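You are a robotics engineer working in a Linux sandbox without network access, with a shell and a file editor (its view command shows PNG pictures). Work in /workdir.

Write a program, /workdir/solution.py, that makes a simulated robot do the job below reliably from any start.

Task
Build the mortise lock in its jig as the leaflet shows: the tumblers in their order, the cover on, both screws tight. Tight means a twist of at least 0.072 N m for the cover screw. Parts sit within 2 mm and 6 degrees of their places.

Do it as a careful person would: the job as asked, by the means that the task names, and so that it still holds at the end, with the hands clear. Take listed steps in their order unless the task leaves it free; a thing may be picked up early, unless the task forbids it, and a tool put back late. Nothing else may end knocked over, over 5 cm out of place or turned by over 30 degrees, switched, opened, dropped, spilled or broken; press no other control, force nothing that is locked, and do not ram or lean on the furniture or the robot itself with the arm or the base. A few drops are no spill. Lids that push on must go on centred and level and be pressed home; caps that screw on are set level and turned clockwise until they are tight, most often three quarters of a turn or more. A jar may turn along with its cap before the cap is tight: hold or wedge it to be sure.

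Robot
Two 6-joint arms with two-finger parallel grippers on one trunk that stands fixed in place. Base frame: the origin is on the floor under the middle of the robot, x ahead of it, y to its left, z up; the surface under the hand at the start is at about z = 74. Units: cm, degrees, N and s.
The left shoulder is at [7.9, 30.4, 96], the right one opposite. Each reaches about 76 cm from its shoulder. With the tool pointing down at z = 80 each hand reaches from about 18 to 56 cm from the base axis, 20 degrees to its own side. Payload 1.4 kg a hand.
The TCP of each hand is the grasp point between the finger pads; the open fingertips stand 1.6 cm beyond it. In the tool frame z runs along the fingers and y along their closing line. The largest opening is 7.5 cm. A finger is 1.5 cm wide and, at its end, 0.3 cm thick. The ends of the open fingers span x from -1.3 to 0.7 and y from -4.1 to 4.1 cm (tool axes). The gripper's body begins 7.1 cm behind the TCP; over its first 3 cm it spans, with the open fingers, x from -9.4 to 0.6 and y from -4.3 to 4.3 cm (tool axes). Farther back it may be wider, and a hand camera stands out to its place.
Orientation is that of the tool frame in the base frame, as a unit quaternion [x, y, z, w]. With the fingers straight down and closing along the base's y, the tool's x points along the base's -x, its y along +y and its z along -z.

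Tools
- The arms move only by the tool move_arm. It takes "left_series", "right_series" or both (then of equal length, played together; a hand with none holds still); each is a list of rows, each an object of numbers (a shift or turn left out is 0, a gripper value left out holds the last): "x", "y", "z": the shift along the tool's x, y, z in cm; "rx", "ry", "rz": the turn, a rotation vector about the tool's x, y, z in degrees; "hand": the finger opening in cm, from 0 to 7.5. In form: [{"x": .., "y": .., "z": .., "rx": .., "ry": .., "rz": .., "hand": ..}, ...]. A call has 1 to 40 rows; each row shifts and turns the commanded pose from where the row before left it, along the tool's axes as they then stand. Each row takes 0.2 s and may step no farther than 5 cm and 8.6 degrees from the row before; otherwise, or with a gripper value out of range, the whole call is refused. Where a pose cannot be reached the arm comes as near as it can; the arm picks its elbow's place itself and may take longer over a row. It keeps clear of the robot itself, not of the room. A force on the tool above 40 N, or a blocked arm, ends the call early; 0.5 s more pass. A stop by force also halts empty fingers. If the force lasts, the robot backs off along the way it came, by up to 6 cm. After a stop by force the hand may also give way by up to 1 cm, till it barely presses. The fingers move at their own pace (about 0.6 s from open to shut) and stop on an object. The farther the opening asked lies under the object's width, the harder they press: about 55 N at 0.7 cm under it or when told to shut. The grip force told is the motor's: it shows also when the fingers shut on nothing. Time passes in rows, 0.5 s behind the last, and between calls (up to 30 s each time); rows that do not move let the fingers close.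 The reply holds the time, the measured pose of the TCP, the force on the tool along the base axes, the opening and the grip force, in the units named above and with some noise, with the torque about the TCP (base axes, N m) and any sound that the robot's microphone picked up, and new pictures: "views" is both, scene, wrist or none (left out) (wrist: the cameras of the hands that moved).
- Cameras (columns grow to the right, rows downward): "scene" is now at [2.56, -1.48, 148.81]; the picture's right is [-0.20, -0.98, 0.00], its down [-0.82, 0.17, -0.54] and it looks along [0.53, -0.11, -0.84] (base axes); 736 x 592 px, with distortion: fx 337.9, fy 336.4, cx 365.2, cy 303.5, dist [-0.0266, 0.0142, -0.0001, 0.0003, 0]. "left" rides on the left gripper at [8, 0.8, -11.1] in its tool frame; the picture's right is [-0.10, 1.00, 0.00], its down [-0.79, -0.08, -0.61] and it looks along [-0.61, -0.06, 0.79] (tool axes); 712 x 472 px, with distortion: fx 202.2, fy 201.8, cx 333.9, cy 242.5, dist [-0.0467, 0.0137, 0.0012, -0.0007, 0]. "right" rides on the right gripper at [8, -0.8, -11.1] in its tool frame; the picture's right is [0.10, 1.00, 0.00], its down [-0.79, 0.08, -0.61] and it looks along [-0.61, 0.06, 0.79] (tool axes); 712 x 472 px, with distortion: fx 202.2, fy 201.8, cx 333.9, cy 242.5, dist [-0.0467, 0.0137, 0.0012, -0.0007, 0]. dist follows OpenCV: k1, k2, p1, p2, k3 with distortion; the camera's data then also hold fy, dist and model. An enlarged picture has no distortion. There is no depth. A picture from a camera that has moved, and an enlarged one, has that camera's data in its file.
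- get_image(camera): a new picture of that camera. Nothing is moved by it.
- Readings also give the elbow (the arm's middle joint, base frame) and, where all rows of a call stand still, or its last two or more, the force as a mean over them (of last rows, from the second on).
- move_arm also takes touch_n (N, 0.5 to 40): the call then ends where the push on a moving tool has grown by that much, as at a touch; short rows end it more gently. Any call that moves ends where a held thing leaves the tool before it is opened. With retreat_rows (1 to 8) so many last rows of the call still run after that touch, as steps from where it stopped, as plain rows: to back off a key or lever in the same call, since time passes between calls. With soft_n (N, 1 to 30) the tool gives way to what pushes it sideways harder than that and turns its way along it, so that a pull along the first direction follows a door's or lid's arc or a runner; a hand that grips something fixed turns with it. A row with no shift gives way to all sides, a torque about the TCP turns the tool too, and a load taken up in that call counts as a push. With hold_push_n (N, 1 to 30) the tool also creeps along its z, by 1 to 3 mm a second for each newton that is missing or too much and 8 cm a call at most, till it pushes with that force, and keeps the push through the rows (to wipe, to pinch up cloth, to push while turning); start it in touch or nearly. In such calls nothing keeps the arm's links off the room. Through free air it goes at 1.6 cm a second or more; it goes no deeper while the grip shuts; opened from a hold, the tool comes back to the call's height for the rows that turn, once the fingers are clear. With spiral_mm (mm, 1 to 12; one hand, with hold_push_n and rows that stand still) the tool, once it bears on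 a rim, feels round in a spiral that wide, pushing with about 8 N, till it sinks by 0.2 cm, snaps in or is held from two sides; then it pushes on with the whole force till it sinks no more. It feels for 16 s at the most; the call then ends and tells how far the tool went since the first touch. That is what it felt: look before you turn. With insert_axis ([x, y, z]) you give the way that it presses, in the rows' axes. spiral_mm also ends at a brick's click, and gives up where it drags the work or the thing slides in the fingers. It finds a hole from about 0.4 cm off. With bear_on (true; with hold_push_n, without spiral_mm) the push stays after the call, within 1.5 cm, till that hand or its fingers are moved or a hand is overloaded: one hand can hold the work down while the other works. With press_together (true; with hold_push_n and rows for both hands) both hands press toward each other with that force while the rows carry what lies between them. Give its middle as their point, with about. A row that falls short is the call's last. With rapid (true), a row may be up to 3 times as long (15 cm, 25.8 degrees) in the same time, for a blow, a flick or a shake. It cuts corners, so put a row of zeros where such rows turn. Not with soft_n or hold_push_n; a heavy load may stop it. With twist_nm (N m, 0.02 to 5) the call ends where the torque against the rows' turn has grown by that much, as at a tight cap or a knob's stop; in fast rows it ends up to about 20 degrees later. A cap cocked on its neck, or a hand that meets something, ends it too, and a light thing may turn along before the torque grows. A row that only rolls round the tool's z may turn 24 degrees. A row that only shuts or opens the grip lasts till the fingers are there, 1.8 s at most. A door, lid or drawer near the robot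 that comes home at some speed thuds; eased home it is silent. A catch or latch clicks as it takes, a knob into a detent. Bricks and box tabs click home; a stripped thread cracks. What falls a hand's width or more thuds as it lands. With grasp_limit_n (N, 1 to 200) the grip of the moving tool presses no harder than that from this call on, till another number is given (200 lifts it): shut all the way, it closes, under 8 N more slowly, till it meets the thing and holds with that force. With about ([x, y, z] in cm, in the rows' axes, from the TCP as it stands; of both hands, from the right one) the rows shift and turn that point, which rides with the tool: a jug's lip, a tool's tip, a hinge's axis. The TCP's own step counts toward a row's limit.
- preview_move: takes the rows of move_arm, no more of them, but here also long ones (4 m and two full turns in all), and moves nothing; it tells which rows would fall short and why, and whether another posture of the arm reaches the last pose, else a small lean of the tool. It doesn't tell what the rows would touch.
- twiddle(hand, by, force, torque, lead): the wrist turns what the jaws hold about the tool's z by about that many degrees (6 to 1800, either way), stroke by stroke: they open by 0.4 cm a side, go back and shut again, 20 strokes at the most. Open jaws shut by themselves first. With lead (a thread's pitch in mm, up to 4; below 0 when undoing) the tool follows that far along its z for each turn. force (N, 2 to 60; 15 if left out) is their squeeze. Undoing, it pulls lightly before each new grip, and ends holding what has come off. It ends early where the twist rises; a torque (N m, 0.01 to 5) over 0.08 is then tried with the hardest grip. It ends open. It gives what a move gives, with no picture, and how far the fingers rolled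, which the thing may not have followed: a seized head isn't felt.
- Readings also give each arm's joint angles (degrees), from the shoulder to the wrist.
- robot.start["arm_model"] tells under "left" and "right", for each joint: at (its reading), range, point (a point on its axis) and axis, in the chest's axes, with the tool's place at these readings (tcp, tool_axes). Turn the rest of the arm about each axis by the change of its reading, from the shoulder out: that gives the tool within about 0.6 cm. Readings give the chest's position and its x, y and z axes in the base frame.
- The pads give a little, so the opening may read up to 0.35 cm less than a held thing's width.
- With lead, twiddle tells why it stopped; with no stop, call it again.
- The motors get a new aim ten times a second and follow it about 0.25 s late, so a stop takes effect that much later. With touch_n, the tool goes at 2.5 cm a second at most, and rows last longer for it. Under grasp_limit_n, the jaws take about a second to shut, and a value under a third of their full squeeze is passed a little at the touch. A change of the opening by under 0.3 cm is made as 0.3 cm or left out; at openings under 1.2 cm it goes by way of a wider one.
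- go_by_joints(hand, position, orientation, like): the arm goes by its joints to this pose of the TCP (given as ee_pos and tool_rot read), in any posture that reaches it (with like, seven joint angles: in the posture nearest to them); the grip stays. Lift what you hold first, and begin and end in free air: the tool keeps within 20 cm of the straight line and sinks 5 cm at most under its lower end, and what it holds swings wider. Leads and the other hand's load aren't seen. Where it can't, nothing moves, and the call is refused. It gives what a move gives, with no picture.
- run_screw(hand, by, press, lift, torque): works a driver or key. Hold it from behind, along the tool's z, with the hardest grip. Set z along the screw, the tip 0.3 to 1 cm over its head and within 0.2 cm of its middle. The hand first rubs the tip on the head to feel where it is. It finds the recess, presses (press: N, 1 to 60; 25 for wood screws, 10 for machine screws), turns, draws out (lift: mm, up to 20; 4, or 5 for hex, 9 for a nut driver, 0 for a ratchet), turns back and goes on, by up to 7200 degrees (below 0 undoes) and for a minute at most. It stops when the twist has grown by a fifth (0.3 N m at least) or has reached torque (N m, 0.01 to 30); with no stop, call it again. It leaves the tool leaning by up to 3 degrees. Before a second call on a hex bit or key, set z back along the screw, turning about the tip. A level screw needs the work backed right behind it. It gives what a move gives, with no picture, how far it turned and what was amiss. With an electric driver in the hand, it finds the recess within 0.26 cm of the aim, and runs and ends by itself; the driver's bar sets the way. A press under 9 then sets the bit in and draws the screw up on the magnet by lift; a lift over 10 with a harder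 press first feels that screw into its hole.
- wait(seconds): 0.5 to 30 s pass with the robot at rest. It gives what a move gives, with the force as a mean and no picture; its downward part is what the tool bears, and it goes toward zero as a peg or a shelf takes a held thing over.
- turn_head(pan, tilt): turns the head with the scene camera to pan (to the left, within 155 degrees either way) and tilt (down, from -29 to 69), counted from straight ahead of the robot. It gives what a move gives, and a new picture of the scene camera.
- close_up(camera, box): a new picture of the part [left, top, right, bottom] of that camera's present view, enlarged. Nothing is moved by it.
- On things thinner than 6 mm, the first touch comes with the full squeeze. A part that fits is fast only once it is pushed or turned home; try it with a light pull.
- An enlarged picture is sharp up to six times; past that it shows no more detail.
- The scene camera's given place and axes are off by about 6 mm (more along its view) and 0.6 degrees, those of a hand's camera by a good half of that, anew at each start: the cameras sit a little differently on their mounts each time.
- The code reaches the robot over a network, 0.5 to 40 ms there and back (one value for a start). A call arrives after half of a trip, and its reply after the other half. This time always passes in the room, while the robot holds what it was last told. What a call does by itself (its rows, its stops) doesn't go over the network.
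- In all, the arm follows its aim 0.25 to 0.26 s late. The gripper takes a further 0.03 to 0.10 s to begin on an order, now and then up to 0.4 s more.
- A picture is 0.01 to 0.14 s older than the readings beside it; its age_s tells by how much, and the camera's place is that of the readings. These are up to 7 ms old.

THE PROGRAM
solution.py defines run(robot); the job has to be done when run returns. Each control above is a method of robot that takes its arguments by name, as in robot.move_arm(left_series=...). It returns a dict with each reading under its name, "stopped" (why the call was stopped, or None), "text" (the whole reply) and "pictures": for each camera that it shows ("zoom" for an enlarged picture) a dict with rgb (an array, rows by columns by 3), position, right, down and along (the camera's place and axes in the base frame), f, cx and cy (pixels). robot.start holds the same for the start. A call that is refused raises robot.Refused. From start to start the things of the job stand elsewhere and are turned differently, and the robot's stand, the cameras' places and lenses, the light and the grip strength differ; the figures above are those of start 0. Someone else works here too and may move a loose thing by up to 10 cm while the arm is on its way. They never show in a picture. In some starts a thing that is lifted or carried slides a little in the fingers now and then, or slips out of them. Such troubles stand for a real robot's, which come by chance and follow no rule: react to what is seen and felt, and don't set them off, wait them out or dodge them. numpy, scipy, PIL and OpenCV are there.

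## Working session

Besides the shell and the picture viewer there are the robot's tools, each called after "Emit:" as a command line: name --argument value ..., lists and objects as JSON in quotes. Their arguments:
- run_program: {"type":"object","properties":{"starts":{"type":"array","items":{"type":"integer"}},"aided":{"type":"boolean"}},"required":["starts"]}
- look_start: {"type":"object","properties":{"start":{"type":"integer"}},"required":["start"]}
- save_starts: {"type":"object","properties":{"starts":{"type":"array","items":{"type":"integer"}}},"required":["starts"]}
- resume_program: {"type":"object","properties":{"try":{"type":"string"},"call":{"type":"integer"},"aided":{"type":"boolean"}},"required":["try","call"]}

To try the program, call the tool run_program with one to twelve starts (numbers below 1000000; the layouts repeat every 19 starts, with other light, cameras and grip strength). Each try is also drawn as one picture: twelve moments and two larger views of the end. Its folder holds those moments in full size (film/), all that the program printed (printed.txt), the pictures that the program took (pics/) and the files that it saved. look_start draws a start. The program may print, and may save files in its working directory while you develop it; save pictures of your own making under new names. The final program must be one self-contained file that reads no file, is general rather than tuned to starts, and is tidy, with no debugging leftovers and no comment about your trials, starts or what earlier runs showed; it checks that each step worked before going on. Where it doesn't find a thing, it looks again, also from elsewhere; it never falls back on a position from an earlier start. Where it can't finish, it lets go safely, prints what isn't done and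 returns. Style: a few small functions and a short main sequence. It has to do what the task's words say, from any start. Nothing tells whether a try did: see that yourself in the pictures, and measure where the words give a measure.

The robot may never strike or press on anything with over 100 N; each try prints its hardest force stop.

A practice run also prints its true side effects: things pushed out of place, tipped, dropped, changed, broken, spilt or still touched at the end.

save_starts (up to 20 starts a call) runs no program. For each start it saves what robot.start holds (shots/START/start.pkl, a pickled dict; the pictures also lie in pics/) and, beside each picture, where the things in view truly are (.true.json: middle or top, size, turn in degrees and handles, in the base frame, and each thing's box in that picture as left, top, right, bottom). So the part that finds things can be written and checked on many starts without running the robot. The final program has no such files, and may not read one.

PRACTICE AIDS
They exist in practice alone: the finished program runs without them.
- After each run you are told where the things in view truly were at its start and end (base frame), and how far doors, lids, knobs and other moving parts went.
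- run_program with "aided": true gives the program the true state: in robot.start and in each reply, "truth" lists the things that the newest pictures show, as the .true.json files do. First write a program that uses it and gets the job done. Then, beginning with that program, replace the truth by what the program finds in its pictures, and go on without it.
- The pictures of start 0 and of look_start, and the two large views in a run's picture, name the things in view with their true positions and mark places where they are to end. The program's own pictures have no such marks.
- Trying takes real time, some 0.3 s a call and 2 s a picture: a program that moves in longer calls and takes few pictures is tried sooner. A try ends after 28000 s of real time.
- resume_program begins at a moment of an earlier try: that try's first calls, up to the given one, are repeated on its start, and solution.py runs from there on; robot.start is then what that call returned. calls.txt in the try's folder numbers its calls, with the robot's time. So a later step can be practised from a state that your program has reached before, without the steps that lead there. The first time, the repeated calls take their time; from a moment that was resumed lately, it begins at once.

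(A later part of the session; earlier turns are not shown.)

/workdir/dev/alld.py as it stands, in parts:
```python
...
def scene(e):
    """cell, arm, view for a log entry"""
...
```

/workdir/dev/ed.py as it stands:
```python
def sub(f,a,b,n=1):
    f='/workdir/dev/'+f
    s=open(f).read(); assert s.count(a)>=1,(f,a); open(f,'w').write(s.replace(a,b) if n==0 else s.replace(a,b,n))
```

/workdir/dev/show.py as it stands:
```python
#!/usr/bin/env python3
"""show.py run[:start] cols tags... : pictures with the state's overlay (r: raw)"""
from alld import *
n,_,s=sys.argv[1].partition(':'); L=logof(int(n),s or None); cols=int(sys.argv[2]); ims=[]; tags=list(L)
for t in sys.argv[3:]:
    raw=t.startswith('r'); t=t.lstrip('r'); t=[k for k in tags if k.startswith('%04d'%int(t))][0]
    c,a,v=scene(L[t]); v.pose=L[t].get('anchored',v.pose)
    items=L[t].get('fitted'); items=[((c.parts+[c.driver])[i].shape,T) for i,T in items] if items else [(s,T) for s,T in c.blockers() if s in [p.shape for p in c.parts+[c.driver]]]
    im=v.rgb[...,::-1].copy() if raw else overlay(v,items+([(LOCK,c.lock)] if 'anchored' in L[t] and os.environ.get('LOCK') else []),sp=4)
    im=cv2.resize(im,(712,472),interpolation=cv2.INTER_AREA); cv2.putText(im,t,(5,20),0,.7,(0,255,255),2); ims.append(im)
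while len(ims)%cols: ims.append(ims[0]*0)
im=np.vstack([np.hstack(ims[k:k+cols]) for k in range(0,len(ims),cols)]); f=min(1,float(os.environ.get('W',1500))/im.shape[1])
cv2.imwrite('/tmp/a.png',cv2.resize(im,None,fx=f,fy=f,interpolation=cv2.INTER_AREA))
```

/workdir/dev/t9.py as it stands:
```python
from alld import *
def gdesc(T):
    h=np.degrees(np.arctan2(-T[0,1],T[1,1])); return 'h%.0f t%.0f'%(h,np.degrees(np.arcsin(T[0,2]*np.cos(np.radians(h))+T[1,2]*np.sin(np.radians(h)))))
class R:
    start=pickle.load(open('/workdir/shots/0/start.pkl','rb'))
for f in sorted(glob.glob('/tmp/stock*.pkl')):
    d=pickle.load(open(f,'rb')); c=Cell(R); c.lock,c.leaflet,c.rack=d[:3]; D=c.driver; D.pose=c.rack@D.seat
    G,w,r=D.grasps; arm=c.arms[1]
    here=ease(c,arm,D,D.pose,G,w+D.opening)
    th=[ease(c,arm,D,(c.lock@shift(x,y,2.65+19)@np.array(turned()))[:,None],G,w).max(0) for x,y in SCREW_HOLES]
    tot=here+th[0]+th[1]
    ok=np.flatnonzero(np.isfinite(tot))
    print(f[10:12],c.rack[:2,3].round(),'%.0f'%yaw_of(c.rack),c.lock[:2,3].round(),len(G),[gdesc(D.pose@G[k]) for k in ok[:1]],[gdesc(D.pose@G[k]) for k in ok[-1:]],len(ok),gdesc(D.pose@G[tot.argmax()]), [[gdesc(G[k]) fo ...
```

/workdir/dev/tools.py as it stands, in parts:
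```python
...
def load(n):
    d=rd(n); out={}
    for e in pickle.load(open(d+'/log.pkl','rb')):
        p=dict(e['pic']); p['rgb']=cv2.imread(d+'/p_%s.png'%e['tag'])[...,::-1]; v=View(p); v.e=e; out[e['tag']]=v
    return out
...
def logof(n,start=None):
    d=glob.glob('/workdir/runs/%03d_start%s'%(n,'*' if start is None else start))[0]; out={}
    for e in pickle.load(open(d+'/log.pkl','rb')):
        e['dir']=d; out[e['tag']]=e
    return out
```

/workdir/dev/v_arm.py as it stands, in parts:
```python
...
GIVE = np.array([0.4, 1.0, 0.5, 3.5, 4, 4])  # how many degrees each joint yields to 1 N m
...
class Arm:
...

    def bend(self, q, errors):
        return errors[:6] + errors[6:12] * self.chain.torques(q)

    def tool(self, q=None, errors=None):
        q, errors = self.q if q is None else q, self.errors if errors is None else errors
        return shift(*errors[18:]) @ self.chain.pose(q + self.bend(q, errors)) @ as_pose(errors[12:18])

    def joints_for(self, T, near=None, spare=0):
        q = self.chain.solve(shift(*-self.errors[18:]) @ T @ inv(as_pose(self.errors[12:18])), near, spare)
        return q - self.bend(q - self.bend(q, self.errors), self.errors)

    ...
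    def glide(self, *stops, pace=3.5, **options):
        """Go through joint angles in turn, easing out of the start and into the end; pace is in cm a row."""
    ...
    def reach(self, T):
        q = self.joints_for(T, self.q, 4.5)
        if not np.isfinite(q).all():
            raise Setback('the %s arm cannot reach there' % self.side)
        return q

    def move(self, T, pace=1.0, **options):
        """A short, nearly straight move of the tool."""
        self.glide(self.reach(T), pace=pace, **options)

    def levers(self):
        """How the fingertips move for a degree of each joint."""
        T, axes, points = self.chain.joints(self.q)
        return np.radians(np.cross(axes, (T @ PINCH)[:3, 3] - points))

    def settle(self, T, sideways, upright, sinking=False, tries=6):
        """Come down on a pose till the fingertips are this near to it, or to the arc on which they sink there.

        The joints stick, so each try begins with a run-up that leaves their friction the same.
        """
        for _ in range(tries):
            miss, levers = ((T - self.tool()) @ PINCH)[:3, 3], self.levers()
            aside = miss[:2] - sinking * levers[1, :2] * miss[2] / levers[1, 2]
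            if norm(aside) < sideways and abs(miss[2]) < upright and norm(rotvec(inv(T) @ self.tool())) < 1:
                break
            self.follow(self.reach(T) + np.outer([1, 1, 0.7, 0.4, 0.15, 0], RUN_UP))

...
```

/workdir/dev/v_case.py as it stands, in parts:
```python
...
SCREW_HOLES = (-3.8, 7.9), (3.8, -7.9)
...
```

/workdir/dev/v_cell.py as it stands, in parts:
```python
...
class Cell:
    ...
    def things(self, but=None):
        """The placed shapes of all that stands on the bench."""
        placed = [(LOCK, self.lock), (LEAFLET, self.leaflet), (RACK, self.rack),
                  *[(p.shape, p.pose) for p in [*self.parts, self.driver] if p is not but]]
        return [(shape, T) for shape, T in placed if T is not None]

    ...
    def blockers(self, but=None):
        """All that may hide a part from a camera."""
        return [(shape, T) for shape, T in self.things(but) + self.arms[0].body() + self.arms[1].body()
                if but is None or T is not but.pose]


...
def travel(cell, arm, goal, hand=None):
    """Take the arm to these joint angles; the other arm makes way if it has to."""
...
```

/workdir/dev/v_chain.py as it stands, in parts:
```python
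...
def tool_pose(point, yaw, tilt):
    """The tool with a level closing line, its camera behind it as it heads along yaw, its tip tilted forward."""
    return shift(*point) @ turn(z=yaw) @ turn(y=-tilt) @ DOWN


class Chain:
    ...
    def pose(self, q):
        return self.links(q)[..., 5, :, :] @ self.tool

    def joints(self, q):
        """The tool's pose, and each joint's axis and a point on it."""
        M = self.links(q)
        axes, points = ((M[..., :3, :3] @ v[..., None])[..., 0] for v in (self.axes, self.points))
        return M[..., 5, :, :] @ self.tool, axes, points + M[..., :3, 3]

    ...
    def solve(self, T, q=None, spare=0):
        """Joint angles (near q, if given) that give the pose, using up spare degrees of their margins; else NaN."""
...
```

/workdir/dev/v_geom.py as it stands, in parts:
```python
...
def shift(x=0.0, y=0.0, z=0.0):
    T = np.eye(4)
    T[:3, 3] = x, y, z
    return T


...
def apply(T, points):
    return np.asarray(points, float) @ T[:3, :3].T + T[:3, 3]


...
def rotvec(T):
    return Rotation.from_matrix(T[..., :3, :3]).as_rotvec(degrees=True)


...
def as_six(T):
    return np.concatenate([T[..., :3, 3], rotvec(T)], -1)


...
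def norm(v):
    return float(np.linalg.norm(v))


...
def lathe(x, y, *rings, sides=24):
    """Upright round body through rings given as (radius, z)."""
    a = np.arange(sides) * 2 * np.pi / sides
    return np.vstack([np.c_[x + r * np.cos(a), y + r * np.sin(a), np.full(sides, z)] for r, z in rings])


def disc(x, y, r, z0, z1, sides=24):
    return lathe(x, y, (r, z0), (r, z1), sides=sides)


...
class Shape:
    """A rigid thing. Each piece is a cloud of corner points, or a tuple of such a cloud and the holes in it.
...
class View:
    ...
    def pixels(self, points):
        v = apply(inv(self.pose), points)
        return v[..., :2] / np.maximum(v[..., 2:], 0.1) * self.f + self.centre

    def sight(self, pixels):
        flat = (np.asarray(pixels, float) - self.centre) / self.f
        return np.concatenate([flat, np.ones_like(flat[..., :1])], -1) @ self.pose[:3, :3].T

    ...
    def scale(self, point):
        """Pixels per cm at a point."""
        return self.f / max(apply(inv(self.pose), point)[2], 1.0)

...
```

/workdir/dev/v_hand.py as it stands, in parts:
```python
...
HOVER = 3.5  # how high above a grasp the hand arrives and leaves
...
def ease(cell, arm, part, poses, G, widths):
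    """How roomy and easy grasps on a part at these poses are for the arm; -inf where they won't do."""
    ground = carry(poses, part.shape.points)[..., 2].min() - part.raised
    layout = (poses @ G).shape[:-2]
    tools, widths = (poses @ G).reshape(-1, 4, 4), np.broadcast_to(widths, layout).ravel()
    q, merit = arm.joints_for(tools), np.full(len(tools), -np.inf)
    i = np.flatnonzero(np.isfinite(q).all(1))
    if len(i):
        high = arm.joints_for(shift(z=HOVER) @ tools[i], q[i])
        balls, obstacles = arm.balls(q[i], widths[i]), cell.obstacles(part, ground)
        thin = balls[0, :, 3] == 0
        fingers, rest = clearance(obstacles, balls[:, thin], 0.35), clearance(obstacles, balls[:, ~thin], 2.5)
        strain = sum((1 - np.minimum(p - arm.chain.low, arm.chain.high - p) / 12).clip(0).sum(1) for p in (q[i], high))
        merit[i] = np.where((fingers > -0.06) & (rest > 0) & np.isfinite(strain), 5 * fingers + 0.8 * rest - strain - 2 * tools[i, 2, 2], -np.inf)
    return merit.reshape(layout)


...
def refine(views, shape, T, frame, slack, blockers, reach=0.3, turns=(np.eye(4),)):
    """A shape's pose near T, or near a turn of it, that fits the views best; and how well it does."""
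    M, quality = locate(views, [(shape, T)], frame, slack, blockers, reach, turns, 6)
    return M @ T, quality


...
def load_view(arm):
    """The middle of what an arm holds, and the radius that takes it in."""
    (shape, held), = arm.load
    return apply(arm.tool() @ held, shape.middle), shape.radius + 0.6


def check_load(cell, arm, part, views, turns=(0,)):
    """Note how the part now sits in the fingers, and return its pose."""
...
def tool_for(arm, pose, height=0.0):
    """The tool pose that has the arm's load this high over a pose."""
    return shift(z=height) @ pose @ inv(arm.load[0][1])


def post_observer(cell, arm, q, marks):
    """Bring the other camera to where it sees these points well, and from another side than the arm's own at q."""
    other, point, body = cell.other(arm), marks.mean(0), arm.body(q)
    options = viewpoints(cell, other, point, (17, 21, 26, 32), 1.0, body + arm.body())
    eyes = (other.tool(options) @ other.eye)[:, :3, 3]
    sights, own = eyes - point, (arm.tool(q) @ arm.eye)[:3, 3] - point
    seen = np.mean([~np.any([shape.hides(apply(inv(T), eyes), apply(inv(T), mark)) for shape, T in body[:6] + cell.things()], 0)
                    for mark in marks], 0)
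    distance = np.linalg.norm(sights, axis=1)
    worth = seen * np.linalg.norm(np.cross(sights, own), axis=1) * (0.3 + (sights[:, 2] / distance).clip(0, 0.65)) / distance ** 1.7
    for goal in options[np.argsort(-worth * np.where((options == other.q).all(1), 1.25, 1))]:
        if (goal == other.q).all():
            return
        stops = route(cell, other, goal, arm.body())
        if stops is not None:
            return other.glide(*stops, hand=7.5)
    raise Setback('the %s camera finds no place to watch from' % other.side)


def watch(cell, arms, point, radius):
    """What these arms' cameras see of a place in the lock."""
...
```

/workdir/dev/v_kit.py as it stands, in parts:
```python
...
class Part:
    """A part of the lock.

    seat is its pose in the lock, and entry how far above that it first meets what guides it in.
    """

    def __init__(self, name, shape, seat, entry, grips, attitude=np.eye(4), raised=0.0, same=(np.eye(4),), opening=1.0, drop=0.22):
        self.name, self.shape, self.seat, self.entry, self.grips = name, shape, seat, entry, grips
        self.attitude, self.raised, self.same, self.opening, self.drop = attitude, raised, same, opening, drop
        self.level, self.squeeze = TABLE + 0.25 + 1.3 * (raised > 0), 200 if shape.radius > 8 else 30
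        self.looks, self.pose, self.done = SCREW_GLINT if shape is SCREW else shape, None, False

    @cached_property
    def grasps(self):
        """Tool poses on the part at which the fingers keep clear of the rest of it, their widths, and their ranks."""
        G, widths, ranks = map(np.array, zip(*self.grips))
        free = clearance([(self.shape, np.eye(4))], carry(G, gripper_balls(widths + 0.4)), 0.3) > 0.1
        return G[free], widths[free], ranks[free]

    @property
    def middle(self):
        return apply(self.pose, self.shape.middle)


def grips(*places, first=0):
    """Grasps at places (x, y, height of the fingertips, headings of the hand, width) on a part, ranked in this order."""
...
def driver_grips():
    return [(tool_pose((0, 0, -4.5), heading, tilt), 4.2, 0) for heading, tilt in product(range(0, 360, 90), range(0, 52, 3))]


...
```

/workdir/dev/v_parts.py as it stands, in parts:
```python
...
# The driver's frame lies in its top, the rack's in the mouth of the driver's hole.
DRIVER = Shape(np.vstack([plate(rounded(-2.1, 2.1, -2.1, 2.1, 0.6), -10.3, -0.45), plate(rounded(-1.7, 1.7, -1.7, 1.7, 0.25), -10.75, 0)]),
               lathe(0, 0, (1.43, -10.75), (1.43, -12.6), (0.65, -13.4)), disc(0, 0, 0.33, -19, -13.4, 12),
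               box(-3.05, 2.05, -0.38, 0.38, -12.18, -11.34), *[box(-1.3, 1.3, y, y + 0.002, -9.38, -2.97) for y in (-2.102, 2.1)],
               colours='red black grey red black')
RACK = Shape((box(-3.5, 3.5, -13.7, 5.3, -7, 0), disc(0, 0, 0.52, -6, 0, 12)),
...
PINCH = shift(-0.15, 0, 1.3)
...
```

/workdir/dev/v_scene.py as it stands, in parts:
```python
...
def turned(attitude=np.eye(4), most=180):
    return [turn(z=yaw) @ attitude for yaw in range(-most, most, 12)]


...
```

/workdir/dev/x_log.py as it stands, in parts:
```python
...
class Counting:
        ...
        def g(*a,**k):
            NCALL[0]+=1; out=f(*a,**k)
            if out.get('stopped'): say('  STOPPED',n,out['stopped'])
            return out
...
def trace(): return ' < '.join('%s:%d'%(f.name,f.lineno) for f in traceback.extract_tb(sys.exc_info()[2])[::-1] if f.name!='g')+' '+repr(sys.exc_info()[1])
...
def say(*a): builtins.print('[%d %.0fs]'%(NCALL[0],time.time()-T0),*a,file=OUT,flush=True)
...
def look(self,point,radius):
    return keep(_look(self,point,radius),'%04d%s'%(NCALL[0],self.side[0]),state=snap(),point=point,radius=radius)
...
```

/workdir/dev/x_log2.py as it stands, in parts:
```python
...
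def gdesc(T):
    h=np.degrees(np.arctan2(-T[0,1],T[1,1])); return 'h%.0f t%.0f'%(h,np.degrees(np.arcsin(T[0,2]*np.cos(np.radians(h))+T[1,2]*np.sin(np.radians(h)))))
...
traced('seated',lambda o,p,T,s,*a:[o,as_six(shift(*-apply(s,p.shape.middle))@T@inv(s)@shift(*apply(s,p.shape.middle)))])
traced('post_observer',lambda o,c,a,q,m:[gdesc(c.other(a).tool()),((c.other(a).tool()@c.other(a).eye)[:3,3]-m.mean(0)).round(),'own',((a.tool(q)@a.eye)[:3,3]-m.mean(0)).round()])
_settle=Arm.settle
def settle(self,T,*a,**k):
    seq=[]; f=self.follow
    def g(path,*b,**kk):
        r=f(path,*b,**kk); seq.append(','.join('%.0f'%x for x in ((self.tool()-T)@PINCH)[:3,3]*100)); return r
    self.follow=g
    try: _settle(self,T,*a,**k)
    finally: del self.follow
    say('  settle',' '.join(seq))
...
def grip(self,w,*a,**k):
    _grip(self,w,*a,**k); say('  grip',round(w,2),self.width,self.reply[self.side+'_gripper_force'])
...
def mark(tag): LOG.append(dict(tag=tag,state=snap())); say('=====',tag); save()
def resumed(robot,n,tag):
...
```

```bash
cd /workdir/dev; python3 - <<'E'
from ed import sub
sub('v_kit.py',"""    return [(tool_pose((0, 0, -4.5), heading, tilt), 4.2, 0) for heading, tilt in product(range(0, 360, 90), range(0, 52, 3))]""",
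"""    return [(tool_pose((0, 0, -depth), heading, tilt), 4.2, (6.5 - depth) / 3)
            for depth, heading, tilt in product((3.5, 5, 6.5), range(0, 360, 90), range(0, 61, 3))]""")
sub('v_hand.py',"high = arm.joints_for(shift(z=HOVER) @ tools[i], q[i])","high = arm.joints_for(shift(z=max(HOVER, part.entry + 1.2)) @ tools[i], q[i])")
sub('t9.py',"2.65+19","1.9+19")
sub('t9.py',"tot=here+th[0]+th[1]","tot=here+th[0]+th[1]-.5*r")
sub('t9.py',"return 'h%.0f t%.0f'%(h,","return 'z%.1f h%.0f t%.0f'%(T[2,3],h,")
E
python3 t9.py; python3 - <<'E'
from alld import *
D=Part('driver', DRIVER, shift(z=15.6), 3.4, driver_grips(), opening=3.3)
G,w,r=D.grasps
for d in (3.5,5,6.5): print(d,sorted({round(float(np.degrees(np.arccos(-g[2,2])))) for g in G if g[2,3]==-d}))
E
```

```text
19 [ 59. -41.] 3 [ 46. -15.] 104 ['z93.1 h3 t33'] ['z91.6 h3 t60'] 15 z93.1 h3 t33 [['z-3.5 h-0 t33'], ['z-3.5 h-0 t0'], ['z-3.5 h-0 t12']]
20 [ 55. -29.] 34 [40. -6.] 104 ['z93.1 h34 t18'] ['z91.6 h-56 t60'] 38 z93.1 h34 t24 [['z-3.5 h-0 t18'], ['z-3.5 h-0 t9'], ['z-3.5 h-0 t0']]
21 [ 69. -31.] 30 [56. -5.] 104 ['z93.1 h30 t54'] ['z91.6 h30 t60'] 7 z91.6 h30 t54 [['z-3.5 h-0 t54'], ['z-3.5 h-0 t33'], ['z-3.5 h-0 t33']]
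22 [ 62. -30.] 1 [49. -5.] 104 ['z93.1 h1 t33'] ['z91.6 h1 t60'] 15 z93.1 h1 t36 [['z-3.5 h-0 t33'], ['z-3.5 h-0 t24'], ['z-3.5 h-0 t21']]
23 [ 63. -32.] -10 [50. -6.] 104 ['z93.1 h-10 t36'] ['z91.6 h-10 t60'] 14 z93.1 h-10 t39 [['z-3.5 h-0 t36'], ['z-3.5 h-0 t24'], ['z-3.5 h-0 t21']]
24 [ 65. -36.] 28 [ 50. -10.] 104 ['z93.1 h28 t45'] ['z91.6 h-62 t60'] 12 z91.6 h28 t45 [['z-3.5 h-0 t45'], ['z-3.5 h-0 t18'], ['z-3.5 h-0 t18']]
25 [ 64. -18.] 20 [44.  5.] 104 ['z93.1 h20 t42'] ['z91.6 h20 t60'] 12 z91.6 h20 t45 [['z-3.5 h-0 t42'], ['z-3.5 h-0 t33'], ['z-3.5 h-0 t21']]
26 [ 62. -30.] 19 [49. -5.] 104 ['z93.1 h19 t36'] ['z91.6 h19 t60'] 14 z93.1 h19 t36 [['z-3.5 h-0 t36'], ['z-3.5 h-0 t24'], ['z-3.5 h-0 t21']]
27 [ 57. -42.] 37 [ 45. -15.] 104 ['z93.1 h37 t36'] ['z91.6 h-53 t60'] 30 z93.1 h-53 t33 [['z-3.5 h-0 t36'], ['z-3.5 h-0 t0'], ['z-3.5 h-0 t0']]
28 [ 70. -28.] -11 [50. -5.] 104 ['z93.1 h-11 t51'] ['z91.6 h-11 t60'] 8 z91.6 h-11 t51 [['z-3.5 h-0 t51'], ['z-3.5 h-0 t24'], ['z-3.5 h-0 t24']]
3.5 [0, 3, 6, 9, 12, 15, 18, 21, 24, 27, 30, 33, 36, 39, 42, 45, 48, 51, 54, 57, 60]
5 [45, 51, 54, 57, 60]
6.5 []
```

```bash
cd /workdir/dev; python3 - <<'E'
from ed import sub
sub('v_kit.py',"""4.2, (6.5 - depth) / 3)
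            for depth, heading, tilt in product((3.5, 5, 6.5),""","""4.2, 0)
            for depth, heading, tilt in product((3.5, 5),""")
E
cat > x31.py <<'E'


def over_screw(cell,k): return cell.lock@shift(*SCREW_HOLES[k],1.9+19)@np.array(turned())
def run(robot):
    cell=resumed(robot,39,'end'); D=cell.driver; arm=cell.arms[1]
    try:
        G,w,r=D.grasps
        merit=ease(cell,arm,D,D.pose,G,w+D.opening)+sum(ease(cell,arm,D,over_screw(cell,k)[:,None],G,w).max(0) for k in (0,1))
        G=G[merit.argmax()]; say(gdesc(D.pose@G))
        travel(cell,arm,arm.joints_for(D.pose@G@shift(z=-9)),hand=7.5)
        v=arm.look(D.middle,11)
        D.pose,q=refine([v],DRIVER,D.pose,shift(*D.middle),(1,1,.5,1.5,1.5,5),cell.blockers(but=D),2.5)
        arm.move(D.pose@G@shift(z=-4),pace=2)
        v=arm.look(D.middle,11)
        D.pose,q=refine([v],DRIVER,D.pose,shift(*D.middle),(1,1,.5,1.5,1.5,5),cell.blockers(but=D),1)
        arm.move(D.pose@G); arm.move(D.pose@G); say(as_six(inv(D.pose@G)@arm.tool()))
        arm.grip(0); say(as_six(inv(D.pose@G)@arm.tool()))
        arm.load=[(DRIVER,inv(arm.tool())@D.pose)]; home=D.pose; D.pose=None
        arm.move(shift(z=5)@arm.tool()); say(as_six(shift(z=-5)@arm.tool()@inv(G)@inv(home)))
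        check_load(cell,arm,D,[arm.look(*load_view(arm))])
        mark('held')
        P=over_screw(cell,0); m=ease(cell,arm,D,P[:,None],inv(arm.load[0][1])[None],np.array([4.2]))[:,0]; seat=P[m.argmax()]
        travel(cell,arm,arm.joints_for(tool_for(arm,seat,4)))
        tip=apply(seat,[0,0,-19]); marks=tip+np.array([[0,0,.5],[0,0,1],[0,0,2],[0,0,3]])
        post_observer(cell,arm,arm.joints_for(tool_for(arm,seat,1.5)),marks)
        watch(cell,cell.arms,tip+[0,0,3],3.8)
        arm.move(tool_for(arm,seat,2.2))
        watch(cell,cell.arms,tip+[0,0,2],3.8)
    except Exception: say(trace())
    mark('end')
E
./m x_log x_log2 x31
```

```text
(no output)
```

Emit:
resume_program --try "039_start19" --call 599

```text
start 19: the program ran to its end; ended at 999 s after 18 calls; force stops 0; side effects: mortise tools tipped; mortise tools power is still touched; picture: runs/040_start19/film.png
truly, at the start (base frame, cm): latch bolt middle [51.6, 31.4, 74.8], turned -113.0 degrees; bolt spring middle [43.0, 10.1, 75.1], turned -90.0 degrees; spindle follower middle [32.8, 8.9, 75.6], turned 60.0 degrees; return rocker middle [50.9, 7.3, 74.7], turned 31.0 degrees; throw cam middle [38.7, 6.2, 75.2], turned -104.0 degrees; clutch motor middle [33.7, -2.1, 74.7], turned 178.0 degrees; deadbolt middle [51.2, -63.9, 74.8], turned -40.0 degrees; brass tumbler middle [33.0, -39.8, 75.4], turned -92.0 degrees; black tumbler middle [32.8, -45.3, 75.4], turned -92.0 degrees; steel tumbler middle [33.2, -34.3, 75.4], turned -92.0 degrees; bolt switch middle [29.7, -57.1, 74.7], turned -27.0 degrees; mortise cover middle [29.0, -20.2, 76.1], turned 73.0 degrees; cover screw middle [26.8, -37.0, 74.6], turned -178.0 degrees; cover screw middle [45.1, -39.6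, 74.8], turned -82.0 degrees; cover plate rest middle [31.9, -13.0, 74.7], turned -92.0 degrees; bolt parts board middle [37.2, -41.4, 74.8], turned -92.0 degrees
truly, at the end (base frame, cm): latch bolt middle [43.0, -9.2, 75.8], turned -90.0 degrees; spindle follower middle [46.4, -12.2, 75.9], turned -90.0 degrees; deadbolt middle [43.9, -19.6, 75.8], turned -90.0 degrees; mortise cover middle [45.4, -15.0, 77.4], turned -90.0 degrees; cover screw middle [49.3, -22.8, 76.8], turned -106.0 degrees; cover screw middle [41.7, -7.1, 76.8], turned -140.0 degrees; electric cross screwdriver middle [41.0, -7.0, 92.2], turned -42.0 degrees; way bar (green end pushed in: it drives in; red: o middle [40.7, -7.3, 87.1], slid to 0.5 (shut -0.5, open 0.5); electric cross screwdriver shaft middle [41.0, -6.9, 81.8], turned to -87.2 degrees (shut 0.0, open 360.0); cross screwdriver middle [48.5, -20.3, 83.3], turned -88.0 degrees; latch parts board middle [38.5, 12.5, 74.5], turned -90.0 degrees; mortise case middle [45.3, -15.0, 76.0], turned -90.0 degrees; tool block middle [53.4, -15.9, 78.9], turned -89.0 degrees; cover plate rest middle [31.9, -13.0, 74.7], turned -92.0 degrees; mortise lock leaflet middle [71.4, 11.2, 87.3], turned -110.0 degrees; bolt parts board middle [37.2, -41.5, 74.8], turned -92.0 degrees
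truly, parts that move: way bar (green end pushed in: it drives in; red: o slides from -5 (shut) to 5 (open) mm: 5 at the start, 5 to 5 on the way, 5 at the end; electric cross screwdriver shaft turns from 0 (shut) to 360 (open) degrees: 0 at the start, -87.2 to 0.3 on the way, -87.2 at the end
```

```bash
cd /workdir/dev; ./lg 040 xxx
```

```text
599 h3 t33
602 refine 0602r q .80 [-.22 -.22 . -.63 .12 -.32]
604 refine 0604r q .81 [.02 .27 -. -.14 .09 .46]
606 [-.26 -.01 -.09 -.01 -.46 .05]
607 grip 0 4.18 54.4
607 [-.3 -.01 -.11 -.01 -.46 .05]
608 [-1.31 .36 -.17 .07 1.1 -.16]
609 refine 0609r q .84 [-. .01 .13 .13 -.13 -.21]
609 ===== held
612 post_observer h-110 t30 [-7. 26. 18.] own [-8. -10. 20.]
613 lock 0613l q .67 [.13 .13 .21 .37 .18 .14]
614 lock 0614r q .73 [-.01 . .15 -.8 .85 .4 ]
616 lock 0616l q .68 [-.05 .18 -.07 .56 .06 .12]
617 lock 0617r q .77 [-.26 -.03 -.11 -.51 1.04 .5 ]
617 ===== end
```

```bash
cd /workdir/dev; ./show.py 40 3 602 604 609 613 614 617; cat /workdir/runs/040_start19/calls.txt | tail -22 | cut -c1-200
```

```text
596 957.8 s move_arm
597 959.5 s move_arm
598 959.5 s close_up
599 959.9 s close_up
600 970.3 s move_arm
601 974.1 s move_arm
602 974.1 s close_up
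603 975.5 s move_arm
604 975.5 s close_up
605 977.5 s move_arm
606 978.4 s move_arm
607 980.0 s move_arm
608 982.1 s move_arm
609 982.2 s close_up
610 986.0 s move_arm
611 986.9 s move_arm
612 996.7 s move_arm
613 996.7 s close_up
614 997.1 s close_up
615 998.4 s move_arm
616 998.4 s close_up
617 998.8 s close_up
```

View /tmp/a.png

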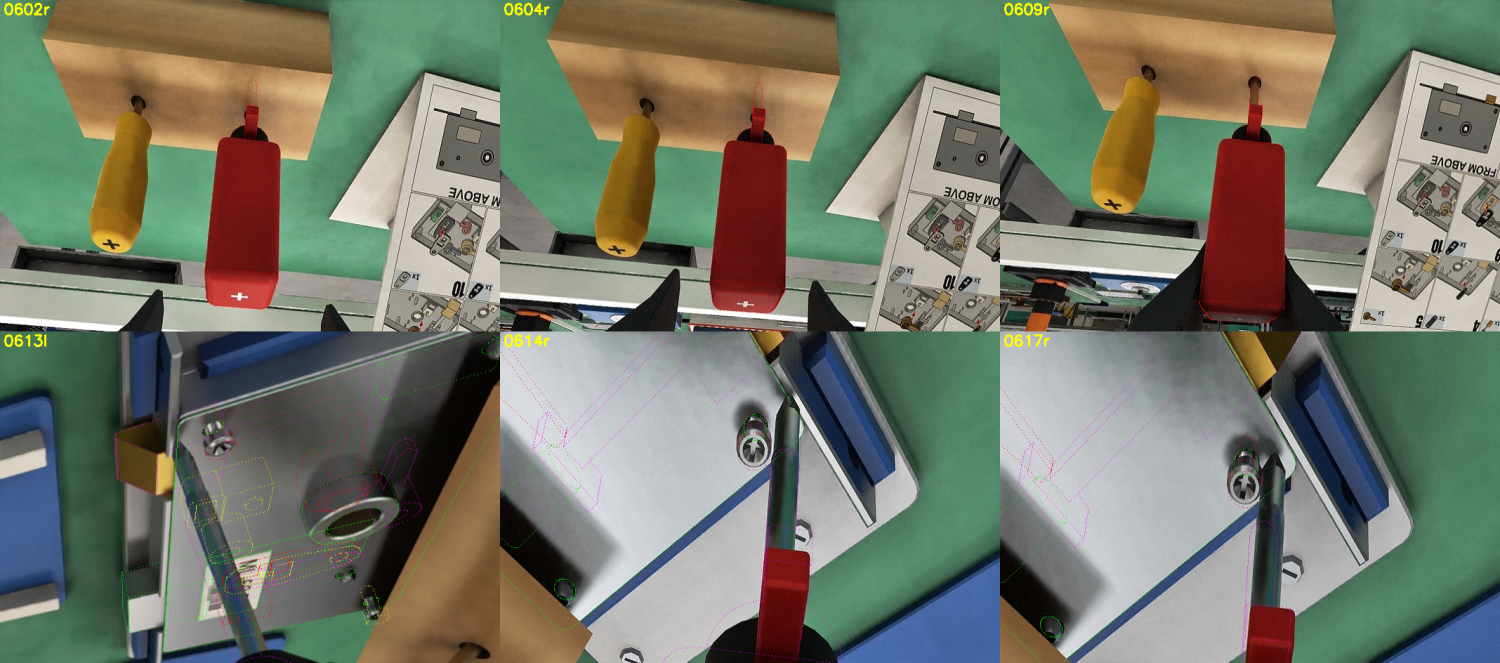

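```bash
cd /workdir/dev; python3 - <<'E'
from alld import *
L=logof(40); ims=[]
for t in '0613l','0614r','0616l','0617r':
    c,a,v=scene(L[t]); v.pose=L[t]['anchored']; arm=c.arms[1]; T=arm.tool()@arm.load[0][1]
    print(t,as_six(T),apply(T,[0,0,-20.8]))
    px=v.pixels(apply(T,[0,0,-20.3])).astype(int); im=v.rgb[...,::-1].copy()
    for z in (-19,-20,-20.8): cv2.circle(im,tuple(v.pixels(apply(T,[0,0,z])).round().astype(int).tolist()),1,(0,0,255),-1)
    print(px); ims.append(cv2.resize(cv2.getRectSubPix(im,(200,200),tuple(map(float,px))),None,fx=2,fy=2,interpolation=cv2.INTER_CUBIC))
cv2.imwrite('/tmp/a.png',np.hstack(ims))
E
```

```text
0613l [41.875 -7.13  99.043  0.599  2.434 47.872] [41.005 -7.285 78.262]
[262 225]
0614r [41.875 -7.13  99.043  0.599  2.434 47.872] [41.005 -7.285 78.262]
[409 139]
0616l [41.923 -7.177 99.132  0.949  0.335 48.029] [41.679 -6.92  78.335]
[321 255]
0617r [41.923 -7.177 99.132  0.949  0.335 48.029] [41.679 -6.92  78.335]
[377 242]
```

View /tmp/a.png

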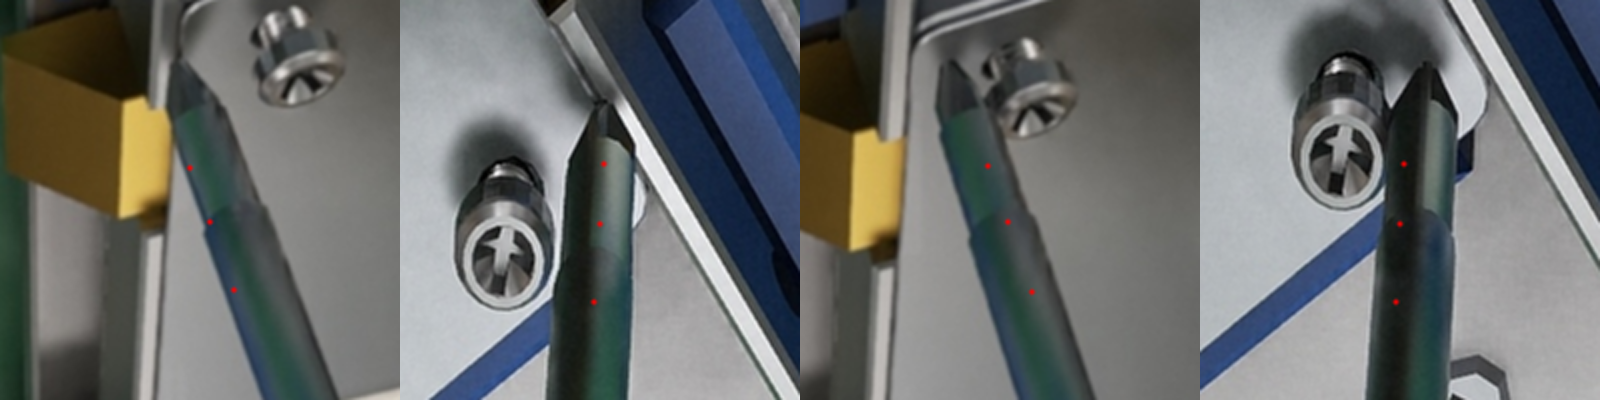

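```bash
cd /workdir/dev; python3 - <<'E'
from alld import *
L=logof(40)
def tri(obs):
    A=np.zeros((3,3));b=np.zeros(3)
    for t,px in obs:
        c,a,v=scene(L[t]); v.pose=L[t]['anchored']; d=v.sight(px); d/=norm(d); M=np.eye(3)-np.outer(d,d); A+=M; b+=M@v.pose[:3,3]
    p=np.linalg.solve(A,b); arm=c.arms[1]; T=arm.tool()@arm.load[0][1]
    return p,apply(inv(T),p),apply(inv(c.lock),p),v.scale(p)
print(tri([('0613l',(252.5,154.5)),('0614r',(410,89.5))]))
print(tri([('0616l',(295.5,185.5)),('0617r',(391,173.5))]))
print('cone base',tri([('0616l',(321-99.5+82,255-99.5+60)),('0617r',(377-99.5+111,242-99.5+59))]))
print('step',tri([('0616l',(321-99.5+100,255-99.5+116)),('0617r',(377-99.5+108,242-99.5+117))]))
print('head top',tri([('0616l',(321-99.5+117,255-99.5+53)),('0617r',(377-99.5+69.5,242-99.5+82))]))
E
```

```text
(array([41.188, -7.097, 76.837]), array([  0.31 ,  -0.046, -22.215]), array([-4.9  ,  7.821,  1.792]), np.float64(55.775888559246056))
(array([41.576, -6.758, 76.835]), array([  0.049,   0.159, -22.303]), array([-4.51 ,  8.158,  1.791]), np.float64(55.87627623448945))
cone base (array([41.566, -6.813, 77.695]), array([  0.003,   0.145, -21.442]), array([-4.521,  8.103,  2.651]), np.float64(56.832898257397474))
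step (array([41.569, -6.857, 79.308]), array([ -0.025,   0.14 , -19.829]), array([-4.518,  8.058,  4.263]), np.float64(58.54342819862004))
head top (array([42.334, -6.96 , 77.686]), array([  0.407,  -0.525, -21.441]), array([-3.753,  7.954,  2.642]), np.float64(55.88731355413835))
```

```bash
cd /workdir/dev; python3 - <<'E'
from ed import sub
sub('v_parts.py',"""disc(0, 0, 0.33, -19, -13.4, 12),
""","""*BIT.clouds,
""")
sub('v_parts.py',"""DRIVER = Shape(""","""TIP = shift(z=-22.25)
BIT = Shape(disc(0, 0, 0.335, -19.85, -13.4, 12), lathe(0, 0, (0.295, -19.85), (0.295, -21.55), (0.07, -22.25), sides=12))
DRIVER = Shape(""")
sub('v_parts.py',"colours='red black grey red black'","colours='red black grey grey red black'")
sub('v_cell.py',"shift(z=15.6), 3.4,","shift(z=15.6), 6.65,")
sub('v_kit.py',"range(0, 61, 3))]","range(0, 73, 3))]")
sub('t9.py',"1.9+19","22.25-1.2")
E
python3 t9.py
```

```text
19 [ 59. -41.] 3 [ 46. -15.] 136 ['z93.1 h3 t36'] ['z91.6 h3 t72'] 22 z93.1 h3 t39 [['z-3.5 h-0 t36'], ['z-3.5 h-0 t15'], ['z-3.5 h-0 t15']]
20 [ 55. -29.] 34 [40. -6.] 136 ['z93.1 h34 t24'] ['z91.6 h-56 t72'] 49 z93.1 h34 t27 [['z-3.5 h-0 t24'], ['z-3.5 h-0 t15'], ['z-3.5 h-0 t12']]
21 [ 69. -31.] 30 [56. -5.] 136 ['z93.1 h30 t57'] ['z91.6 h30 t72'] 13 z91.6 h30 t57 [['z-3.5 h-0 t57'], ['z-3.5 h-0 t39'], ['z-3.5 h-0 t36']]
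22 [ 62. -30.] 1 [49. -5.] 136 ['z93.1 h1 t36'] ['z91.6 h1 t72'] 22 z93.1 h1 t39 [['z-3.5 h-0 t36'], ['z-3.5 h-0 t27'], ['z-3.5 h-0 t24']]
23 [ 63. -32.] -10 [50. -6.] 136 ['z93.1 h-10 t39'] ['z91.6 h-10 t72'] 21 z93.1 h-10 t42 [['z-3.5 h-0 t39'], ['z-3.5 h-0 t27'], ['z-3.5 h-0 t24']]
24 [ 65. -36.] 28 [ 50. -10.] 136 ['z93.1 h28 t51'] ['z91.6 h-62 t72'] 21 z91.6 h28 t51 [['z-3.5 h-0 t51'], ['z-3.5 h-0 t24'], ['z-3.5 h-0 t24']]
25 [ 64. -18.] 20 [44.  5.] 136 ['z93.1 h20 t45'] ['z91.6 h20 t72'] 19 z91.6 h20 t45 [['z-3.5 h-0 t45'], ['z-3.5 h-0 t36'], ['z-3.5 h-0 t27']]
26 [ 62. -30.] 19 [49. -5.] 136 ['z93.1 h19 t39'] ['z91.6 h19 t72'] 21 z93.1 h19 t42 [['z-3.5 h-0 t39'], ['z-3.5 h-0 t27'], ['z-3.5 h-0 t24']]
27 [ 57. -42.] 37 [ 45. -15.] 136 ['z93.1 h37 t42'] ['z91.6 h-53 t72'] 42 z93.1 h-53 t39 [['z-3.5 h-0 t42'], ['z-3.5 h-0 t12'], ['z-3.5 h-0 t15']]
28 [ 70. -28.] -11 [50. -5.] 136 ['z93.1 h-11 t54'] ['z91.6 h-11 t72'] 14 z91.6 h-11 t54 [['z-3.5 h-0 t54'], ['z-3.5 h-0 t30'], ['z-3.5 h-0 t27']]
```

```bash
cd /workdir/dev; python3 - <<'E'
from ed import sub
sub('v_arm.py',"""    def bend(self""","""    @property
    def tip(self):
        \"\"\"The point that is steered with care: the pinch of the fingers, or the bit of a held driver.\"\"\"
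        return next((held @ TIP for shape, held in self.load if shape is DRIVER), PINCH)

    def bend(self""")
sub('v_arm.py','"""How the fingertips move for a degree of each joint."""','"""How the tip moves for a degree of each joint."""')
sub('v_arm.py',"(T @ PINCH)[:3, 3] - points","(T @ self.tip)[:3, 3] - points")
sub('v_arm.py',"till the fingertips are this near to it, or to the arc on which they sink there.","till the tip is this near to it, or to the arc on which it sinks there.")
sub('v_arm.py',"((T - self.tool()) @ PINCH)[:3, 3], self.levers()","((T - self.tool()) @ self.tip)[:3, 3], self.levers()")
sub('v_arm.py',"""        self.glide(self.reach(T), pace=pace, **options)
""","""        self.glide(self.reach(T), pace=pace, **options)

    def slide(self, T, pace=1.0, **options):
        \"\"\"A longer move of the tool along a straight line.\"\"\"
        self.glide(*[self.reach(shift(*(self.tool() - T)[:3, 3] * part) @ T) for part in (0.75, 0.5, 0.25, 0)], pace=pace, **options)
""")
sub('x_log2.py',"((self.tool()-T)@PINCH)","((self.tool()-T)@self.tip)")
sub('v_hand.py','''def post_observer(cell, arm, q, marks):
    """Bring the other camera to where it sees these points well, and from another side than the arm's own at q."""''','''def post_observer(cell, arm, q, marks, eye=None):
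    """Bring the other camera to where it sees these points past the arm at q, from another side than eye or the arm's own."""''')
sub('v_hand.py',"(arm.tool(q) @ arm.eye)[:3, 3] - point\n","((arm.tool(q) @ arm.eye)[:3, 3] if eye is None else eye) - point\n")
sub('x_log2.py',"lambda o,c,a,q,m:","lambda o,c,a,q,m,*e:")
E
cat > x31.py <<'E'


def over_screw(cell,k): return cell.lock@shift(*SCREW_HOLES[k],2.3)@inv(TIP)@np.array(turned())
def tipmiss(arm,T): return ((arm.tool()@arm.load[0][1]-T)@TIP)[:3,3], rotvec(arm.tool()@arm.load[0][1]@inv(T))
def sight_bit(cell,arm,seat):
    other=cell.other(arm); point=(arm.tool()@arm.tip)[:3,3]
    marks=np.linspace((seat@TIP)[:3,3],point+[0,0,3],5)
    views=watch(cell,[other],point+[0,0,1],4.5)
    post_observer(cell,arm,arm.q,marks,views[0].pose[:3,3])
    views+=watch(cell,[other],point+[0,0,1],4.5)
    T=arm.tool()@arm.load[0][1]
    T,q=refine(views,DRIVER,T,T@TIP,(.4,.4,.4,.5,.5,.5),cell.things(),.8)
    arm.load=[(DRIVER,inv(arm.tool())@T)]
def run(robot):
    cell=resumed(robot,39,'end'); D=cell.driver; arm=cell.arms[1]
    try:
        G,w,r=D.grasps
        merit=ease(cell,arm,D,D.pose,G,w+D.opening)+sum(ease(cell,arm,D,(shift(z=-3)@over_screw(cell,k))[:,None],G,w).max(0) for k in (0,1))
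        G=G[merit.argmax()]; say(gdesc(D.pose@G))
        travel(cell,arm,arm.joints_for(D.pose@G@shift(z=-9)),hand=7.5)
        v=arm.look(D.middle,11)
        D.pose,q=refine([v],DRIVER,D.pose,shift(*D.middle),(1,1,.5,1.5,1.5,5),cell.blockers(but=D),2.5)
        arm.move(D.pose@G@shift(z=-4),pace=2)
        v=arm.look(D.middle,11)
        D.pose,q=refine([v],DRIVER,D.pose,shift(*D.middle),(1,1,.5,1.5,1.5,5),cell.blockers(but=D),1)
        arm.move(D.pose@G); arm.move(D.pose@G); say(as_six(inv(D.pose@G)@arm.tool()))
        arm.grip(0); say(as_six(inv(D.pose@G)@arm.tool()))
        arm.load=[(DRIVER,inv(arm.tool())@D.pose)]; home=D.pose; D.pose=None
        arm.slide(shift(z=8)@arm.tool()); say(tipmiss(arm,home))
        check_load(cell,arm,D,[arm.look(*load_view(arm))]); say(tipmiss(arm,home))
        mark('held')
        P=over_screw(cell,0); m=ease(cell,arm,D,(shift(z=-3)@P)[:,None],inv(arm.load[0][1])[None],np.array([4.2]))[:,0]; seat=P[m.argmax()]
        travel(cell,arm,arm.joints_for(tool_for(arm,seat,4)))
        tip=(seat@TIP)[:3,3]; marks=tip+np.array([[0,0,.5],[0,0,1],[0,0,2],[0,0,3]])
        post_observer(cell,arm,arm.joints_for(tool_for(arm,seat,1.5)),marks)
        arm.settle(tool_for(arm,seat,1.6),.15,.2,sinking=True)
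        sight_bit(cell,arm,seat); say(tipmiss(arm,seat))
        arm.settle(tool_for(arm,seat,.9),.08,.15,sinking=True)
        sight_bit(cell,arm,seat); say(tipmiss(arm,seat))
        arm.settle(tool_for(arm,seat,.9),.08,.15,sinking=True)
        watch(cell,cell.arms[:1],tip,3.8); say(list(seat.ravel()))
    except Exception: say(trace())
    mark('end')
E
./m x_log x_log2 x31
```

```text
(no output)
```

Emit:
resume_program --try "039_start19" --call 599

```text
start 19: the program ran to its end; ended at 983 s after 10 calls; force stops 0; side effects: mortise tools power is still touched; picture: runs/041_start19/film.png
truly, at the start (base frame, cm): latch bolt middle [51.6, 31.4, 74.8], turned -113.0 degrees; bolt spring middle [43.0, 10.1, 75.1], turned -90.0 degrees; spindle follower middle [32.8, 8.9, 75.6], turned 60.0 degrees; return rocker middle [50.9, 7.3, 74.7], turned 31.0 degrees; throw cam middle [38.7, 6.2, 75.2], turned -104.0 degrees; clutch motor middle [33.7, -2.1, 74.7], turned 178.0 degrees; deadbolt middle [51.2, -63.9, 74.8], turned -40.0 degrees; brass tumbler middle [33.0, -39.8, 75.4], turned -92.0 degrees; black tumbler middle [32.8, -45.3, 75.4], turned -92.0 degrees; steel tumbler middle [33.2, -34.3, 75.4], turned -92.0 degrees; bolt switch middle [29.7, -57.1, 74.7], turned -27.0 degrees; mortise cover middle [29.0, -20.2, 76.1], turned 73.0 degrees; cover screw middle [26.8, -37.0, 74.6], turned -178.0 degrees; cover screw middle [45.1, -39.6, 74.8], turned -82.0 degrees; cover plate rest middle [31.9, -13.0, 74.7], turned -92.0 degrees; bolt parts board middle [37.2, -41.4, 74.8], turned -92.0 degrees
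truly, at the end (base frame, cm): latch bolt middle [43.1, -9.2, 75.8], turned -90.0 degrees; spindle follower middle [46.5, -12.2, 75.9], turned -90.0 degrees; deadbolt middle [44.0, -19.6, 75.8], turned -90.0 degrees; mortise cover middle [45.5, -15.0, 77.4], turned -90.0 degrees; cover screw middle [49.3, -22.8, 76.8], turned -107.0 degrees; cover screw middle [41.8, -7.1, 76.8], turned -140.0 degrees; electric cross screwdriver middle [57.9, -41.3, 96.3], turned -87.0 degrees; way bar (green end pushed in: it drives in; red: o middle [57.2, -41.3, 91.3], slid to 0.5 (shut -0.5, open 0.5); electric cross screwdriver shaft middle [57.5, -41.2, 85.9], turned to -0.1 degrees (shut 0.0, open 360.0); cross screwdriver middle [58.8, -49.7, 84.1], turned -86.0 degrees; tool block middle [58.5, -45.6, 77.5], turned -86.0 degrees; bolt parts board middle [37.2, -41.5, 74.8], turned -92.0 degrees; mortise case middle [45.4, -15.0, 76.0], turned -90.0 degrees; mortise lock leaflet middle [68.3, -6.7, 87.3], turned -94.0 degrees
truly, parts that move: way bar (green end pushed in: it drives in; red: o slides from -5 (shut) to 5 (open) mm: 5 at the start, 5 to 5 on the way, 5 at the end; electric cross screwdriver shaft turns from 0 (shut) to 360 (open) degrees: -0.1 at the start, -0.1 to -0.1 on the way, -0.1 at the end
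```

```bash
cd /workdir/dev; ./lg 041 xxx
```

```text
599 h3 t36
602 refine 0602r q .82 [-.26 -.24 -.03 -.62 .08 -.15]
604 refine 0604r q .83 [.06 .26 -.01 -.16 .13 .4 ]
606 [-.18 -. .05 -.1 -.32 .06]
607 grip 0 4.18 54.8
607 [-.19 .02 .03 -. -.58 .02]
608 (array([-1.28, .28, 6.41]), array([.37, 2.42, -. ]))
609 refine 0609r q .80 [.02 .01 .1 . -.68 -.16]
609 (array([-1.12, .3 , 6.52]), array([.38, 1.74, -.16]))
609 ===== held
609 route:1001 < travel:1011 < run:1529 ValueError('cannot convert float NaN to integer')
609 ===== end
```

```bash
cd /workdir/dev; python3 - <<'E'
from alld import *
L=logof(41)
c,a,v=scene(L['0604r']); c2,b,v=scene(L['0609r'])
home=L['0604r']['fitted'][0][1]
T=shift(z=8)@home@inv(b.load[0][1])
q=b.joints_for(T,b.q,4.5); print('wanted',q,'\ngot',b.q,'\nmiss',b.q-q)
T0,axes,pts=b.chain.joints(b.q); com=apply(T0@b.load[0][1],[0,0,-7])
tau=np.cross(axes,com-pts)[:,2]/100; print('torque per N',tau,'give per N',GIVE*tau, (q-b.q)/(GIVE*tau))
E
```

```text
wanted [-13.77   41.635  45.071  57.923  79.842 -20.312] 
got [-13.647  42.082  47.094  57.91   80.068 -20.314] 
miss [ 0.123  0.447  2.023 -0.013  0.227 -0.002]
torque per N [-0.    -0.515 -0.338 -0.094 -0.009 -0.004] give per N [-0.    -0.515 -0.169 -0.328 -0.035 -0.015] [   inf  0.868 11.975 -0.04   6.498 -0.159]<stdin>:8: RuntimeWarning: divide by zero encountered in divide
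```

```bash
cd /workdir/dev; python3 - <<'E'
from alld import *
L=logof(41)
for t in '0602r','0604r','0609r':
    c,a,v=scene(L[t]); print(a.q,a.command)
print(a.chain.low,a.chain.high)
L=logof(40)
for t in '0602r','0604r','0609r','0614r':
    c,a,v=scene(L[t]); print(a.q,a.command)
E
grep -n "" /workdir/runs/041_start19/calls.txt | tail -5; ls /workdir/runs/041_start19
```

```text
[-15.984  27.019  70.231  48.949  78.375 -22.198] [-16.234  27.919  70.031  48.799  78.175 -22.048]
[-14.756  32.692  69.991  42.09   79.269 -20.767] [-14.506  33.592  70.191  41.94   79.469 -20.617]
[-13.647  42.082  47.094  57.91   80.068 -20.314] [-13.466  42.982  46.894  58.06   80.213 -20.39 ]
[-110.  -83.   30.  -83.    7. -113.] [110. 113. 170.  83. 173. 113.]
[-15.475  31.486  61.72   55.988  79.417 -22.108] [-15.725  32.386  61.52   55.838  79.217 -21.958]
[-14.407  36.176  62.745  48.572  79.97  -21.073] [-14.157  37.076  62.945  48.422  80.17  -20.923]
[-13.251  45.597  46.669  56.893  81.25  -20.261] [-13.022  46.497  46.469  57.043  81.441 -20.296]
[ 30.728  16.37   93.771  40.123  78.898 -20.458] [ 30.478  17.27   93.571  39.973  78.698 -20.308]
605:605 978.2 s move_arm
606:606 979.2 s move_arm
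607:607 980.3 s move_arm
608:608 983.0 s move_arm
609:609 983.0 s close_up
calls.txt
film
film.png
log.pkl
log.txt
p_0497top.jpg
p_0602r.jpg
p_0604r.jpg
p_0609r.jpg
pics
printed.txt
solution.py
start.pkl
```

```bash
cd /workdir/dev; python3 - <<'E'
from alld import *
m=[]
for n in (26,27,28,29,30,31,32,33):
    try: L=logof(n)
    except Exception: continue
    m+=[round(float(a['q'][2]),1) for e in L.values() for a in e['state']['arms']]
print(sorted(set(m))[:12])
E
cat > x32.py <<'E'


def run(robot):
    cell=resumed(robot,41,'held'); D=cell.driver; arm=cell.arms[1]
    def go(q):
        arm.glide(q,pace=1); say('want',q,'miss',arm.q-q,arm.reply['right_ft_force'],[l for l in arm.reply['text'].split('\n') if ':' not in l[:24]][:3])
    try:
        q0=arm.q
        go(arm.reach(shift(z=3)@arm.tool()))
        go(arm.reach(shift(x=-4,z=1)@arm.tool()))
        go(arm.reach(shift(x=-4,z=1)@arm.tool()))
        q=arm.q
        for j in (1,2,3):
            for d in (-4,-4,4,4):
                go(arm.q+np.eye(6)[j]*d)
        say(arm.reply['text'])
    except Exception: say(trace())
    mark('end')
E
./m x_log x_log2 x32
```

```text
[30.3, 32.7, 33.1, 34.9, 68.5, 69.8, 70.5, 71.0, 72.1, 76.6, 77.5, 77.8]
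```

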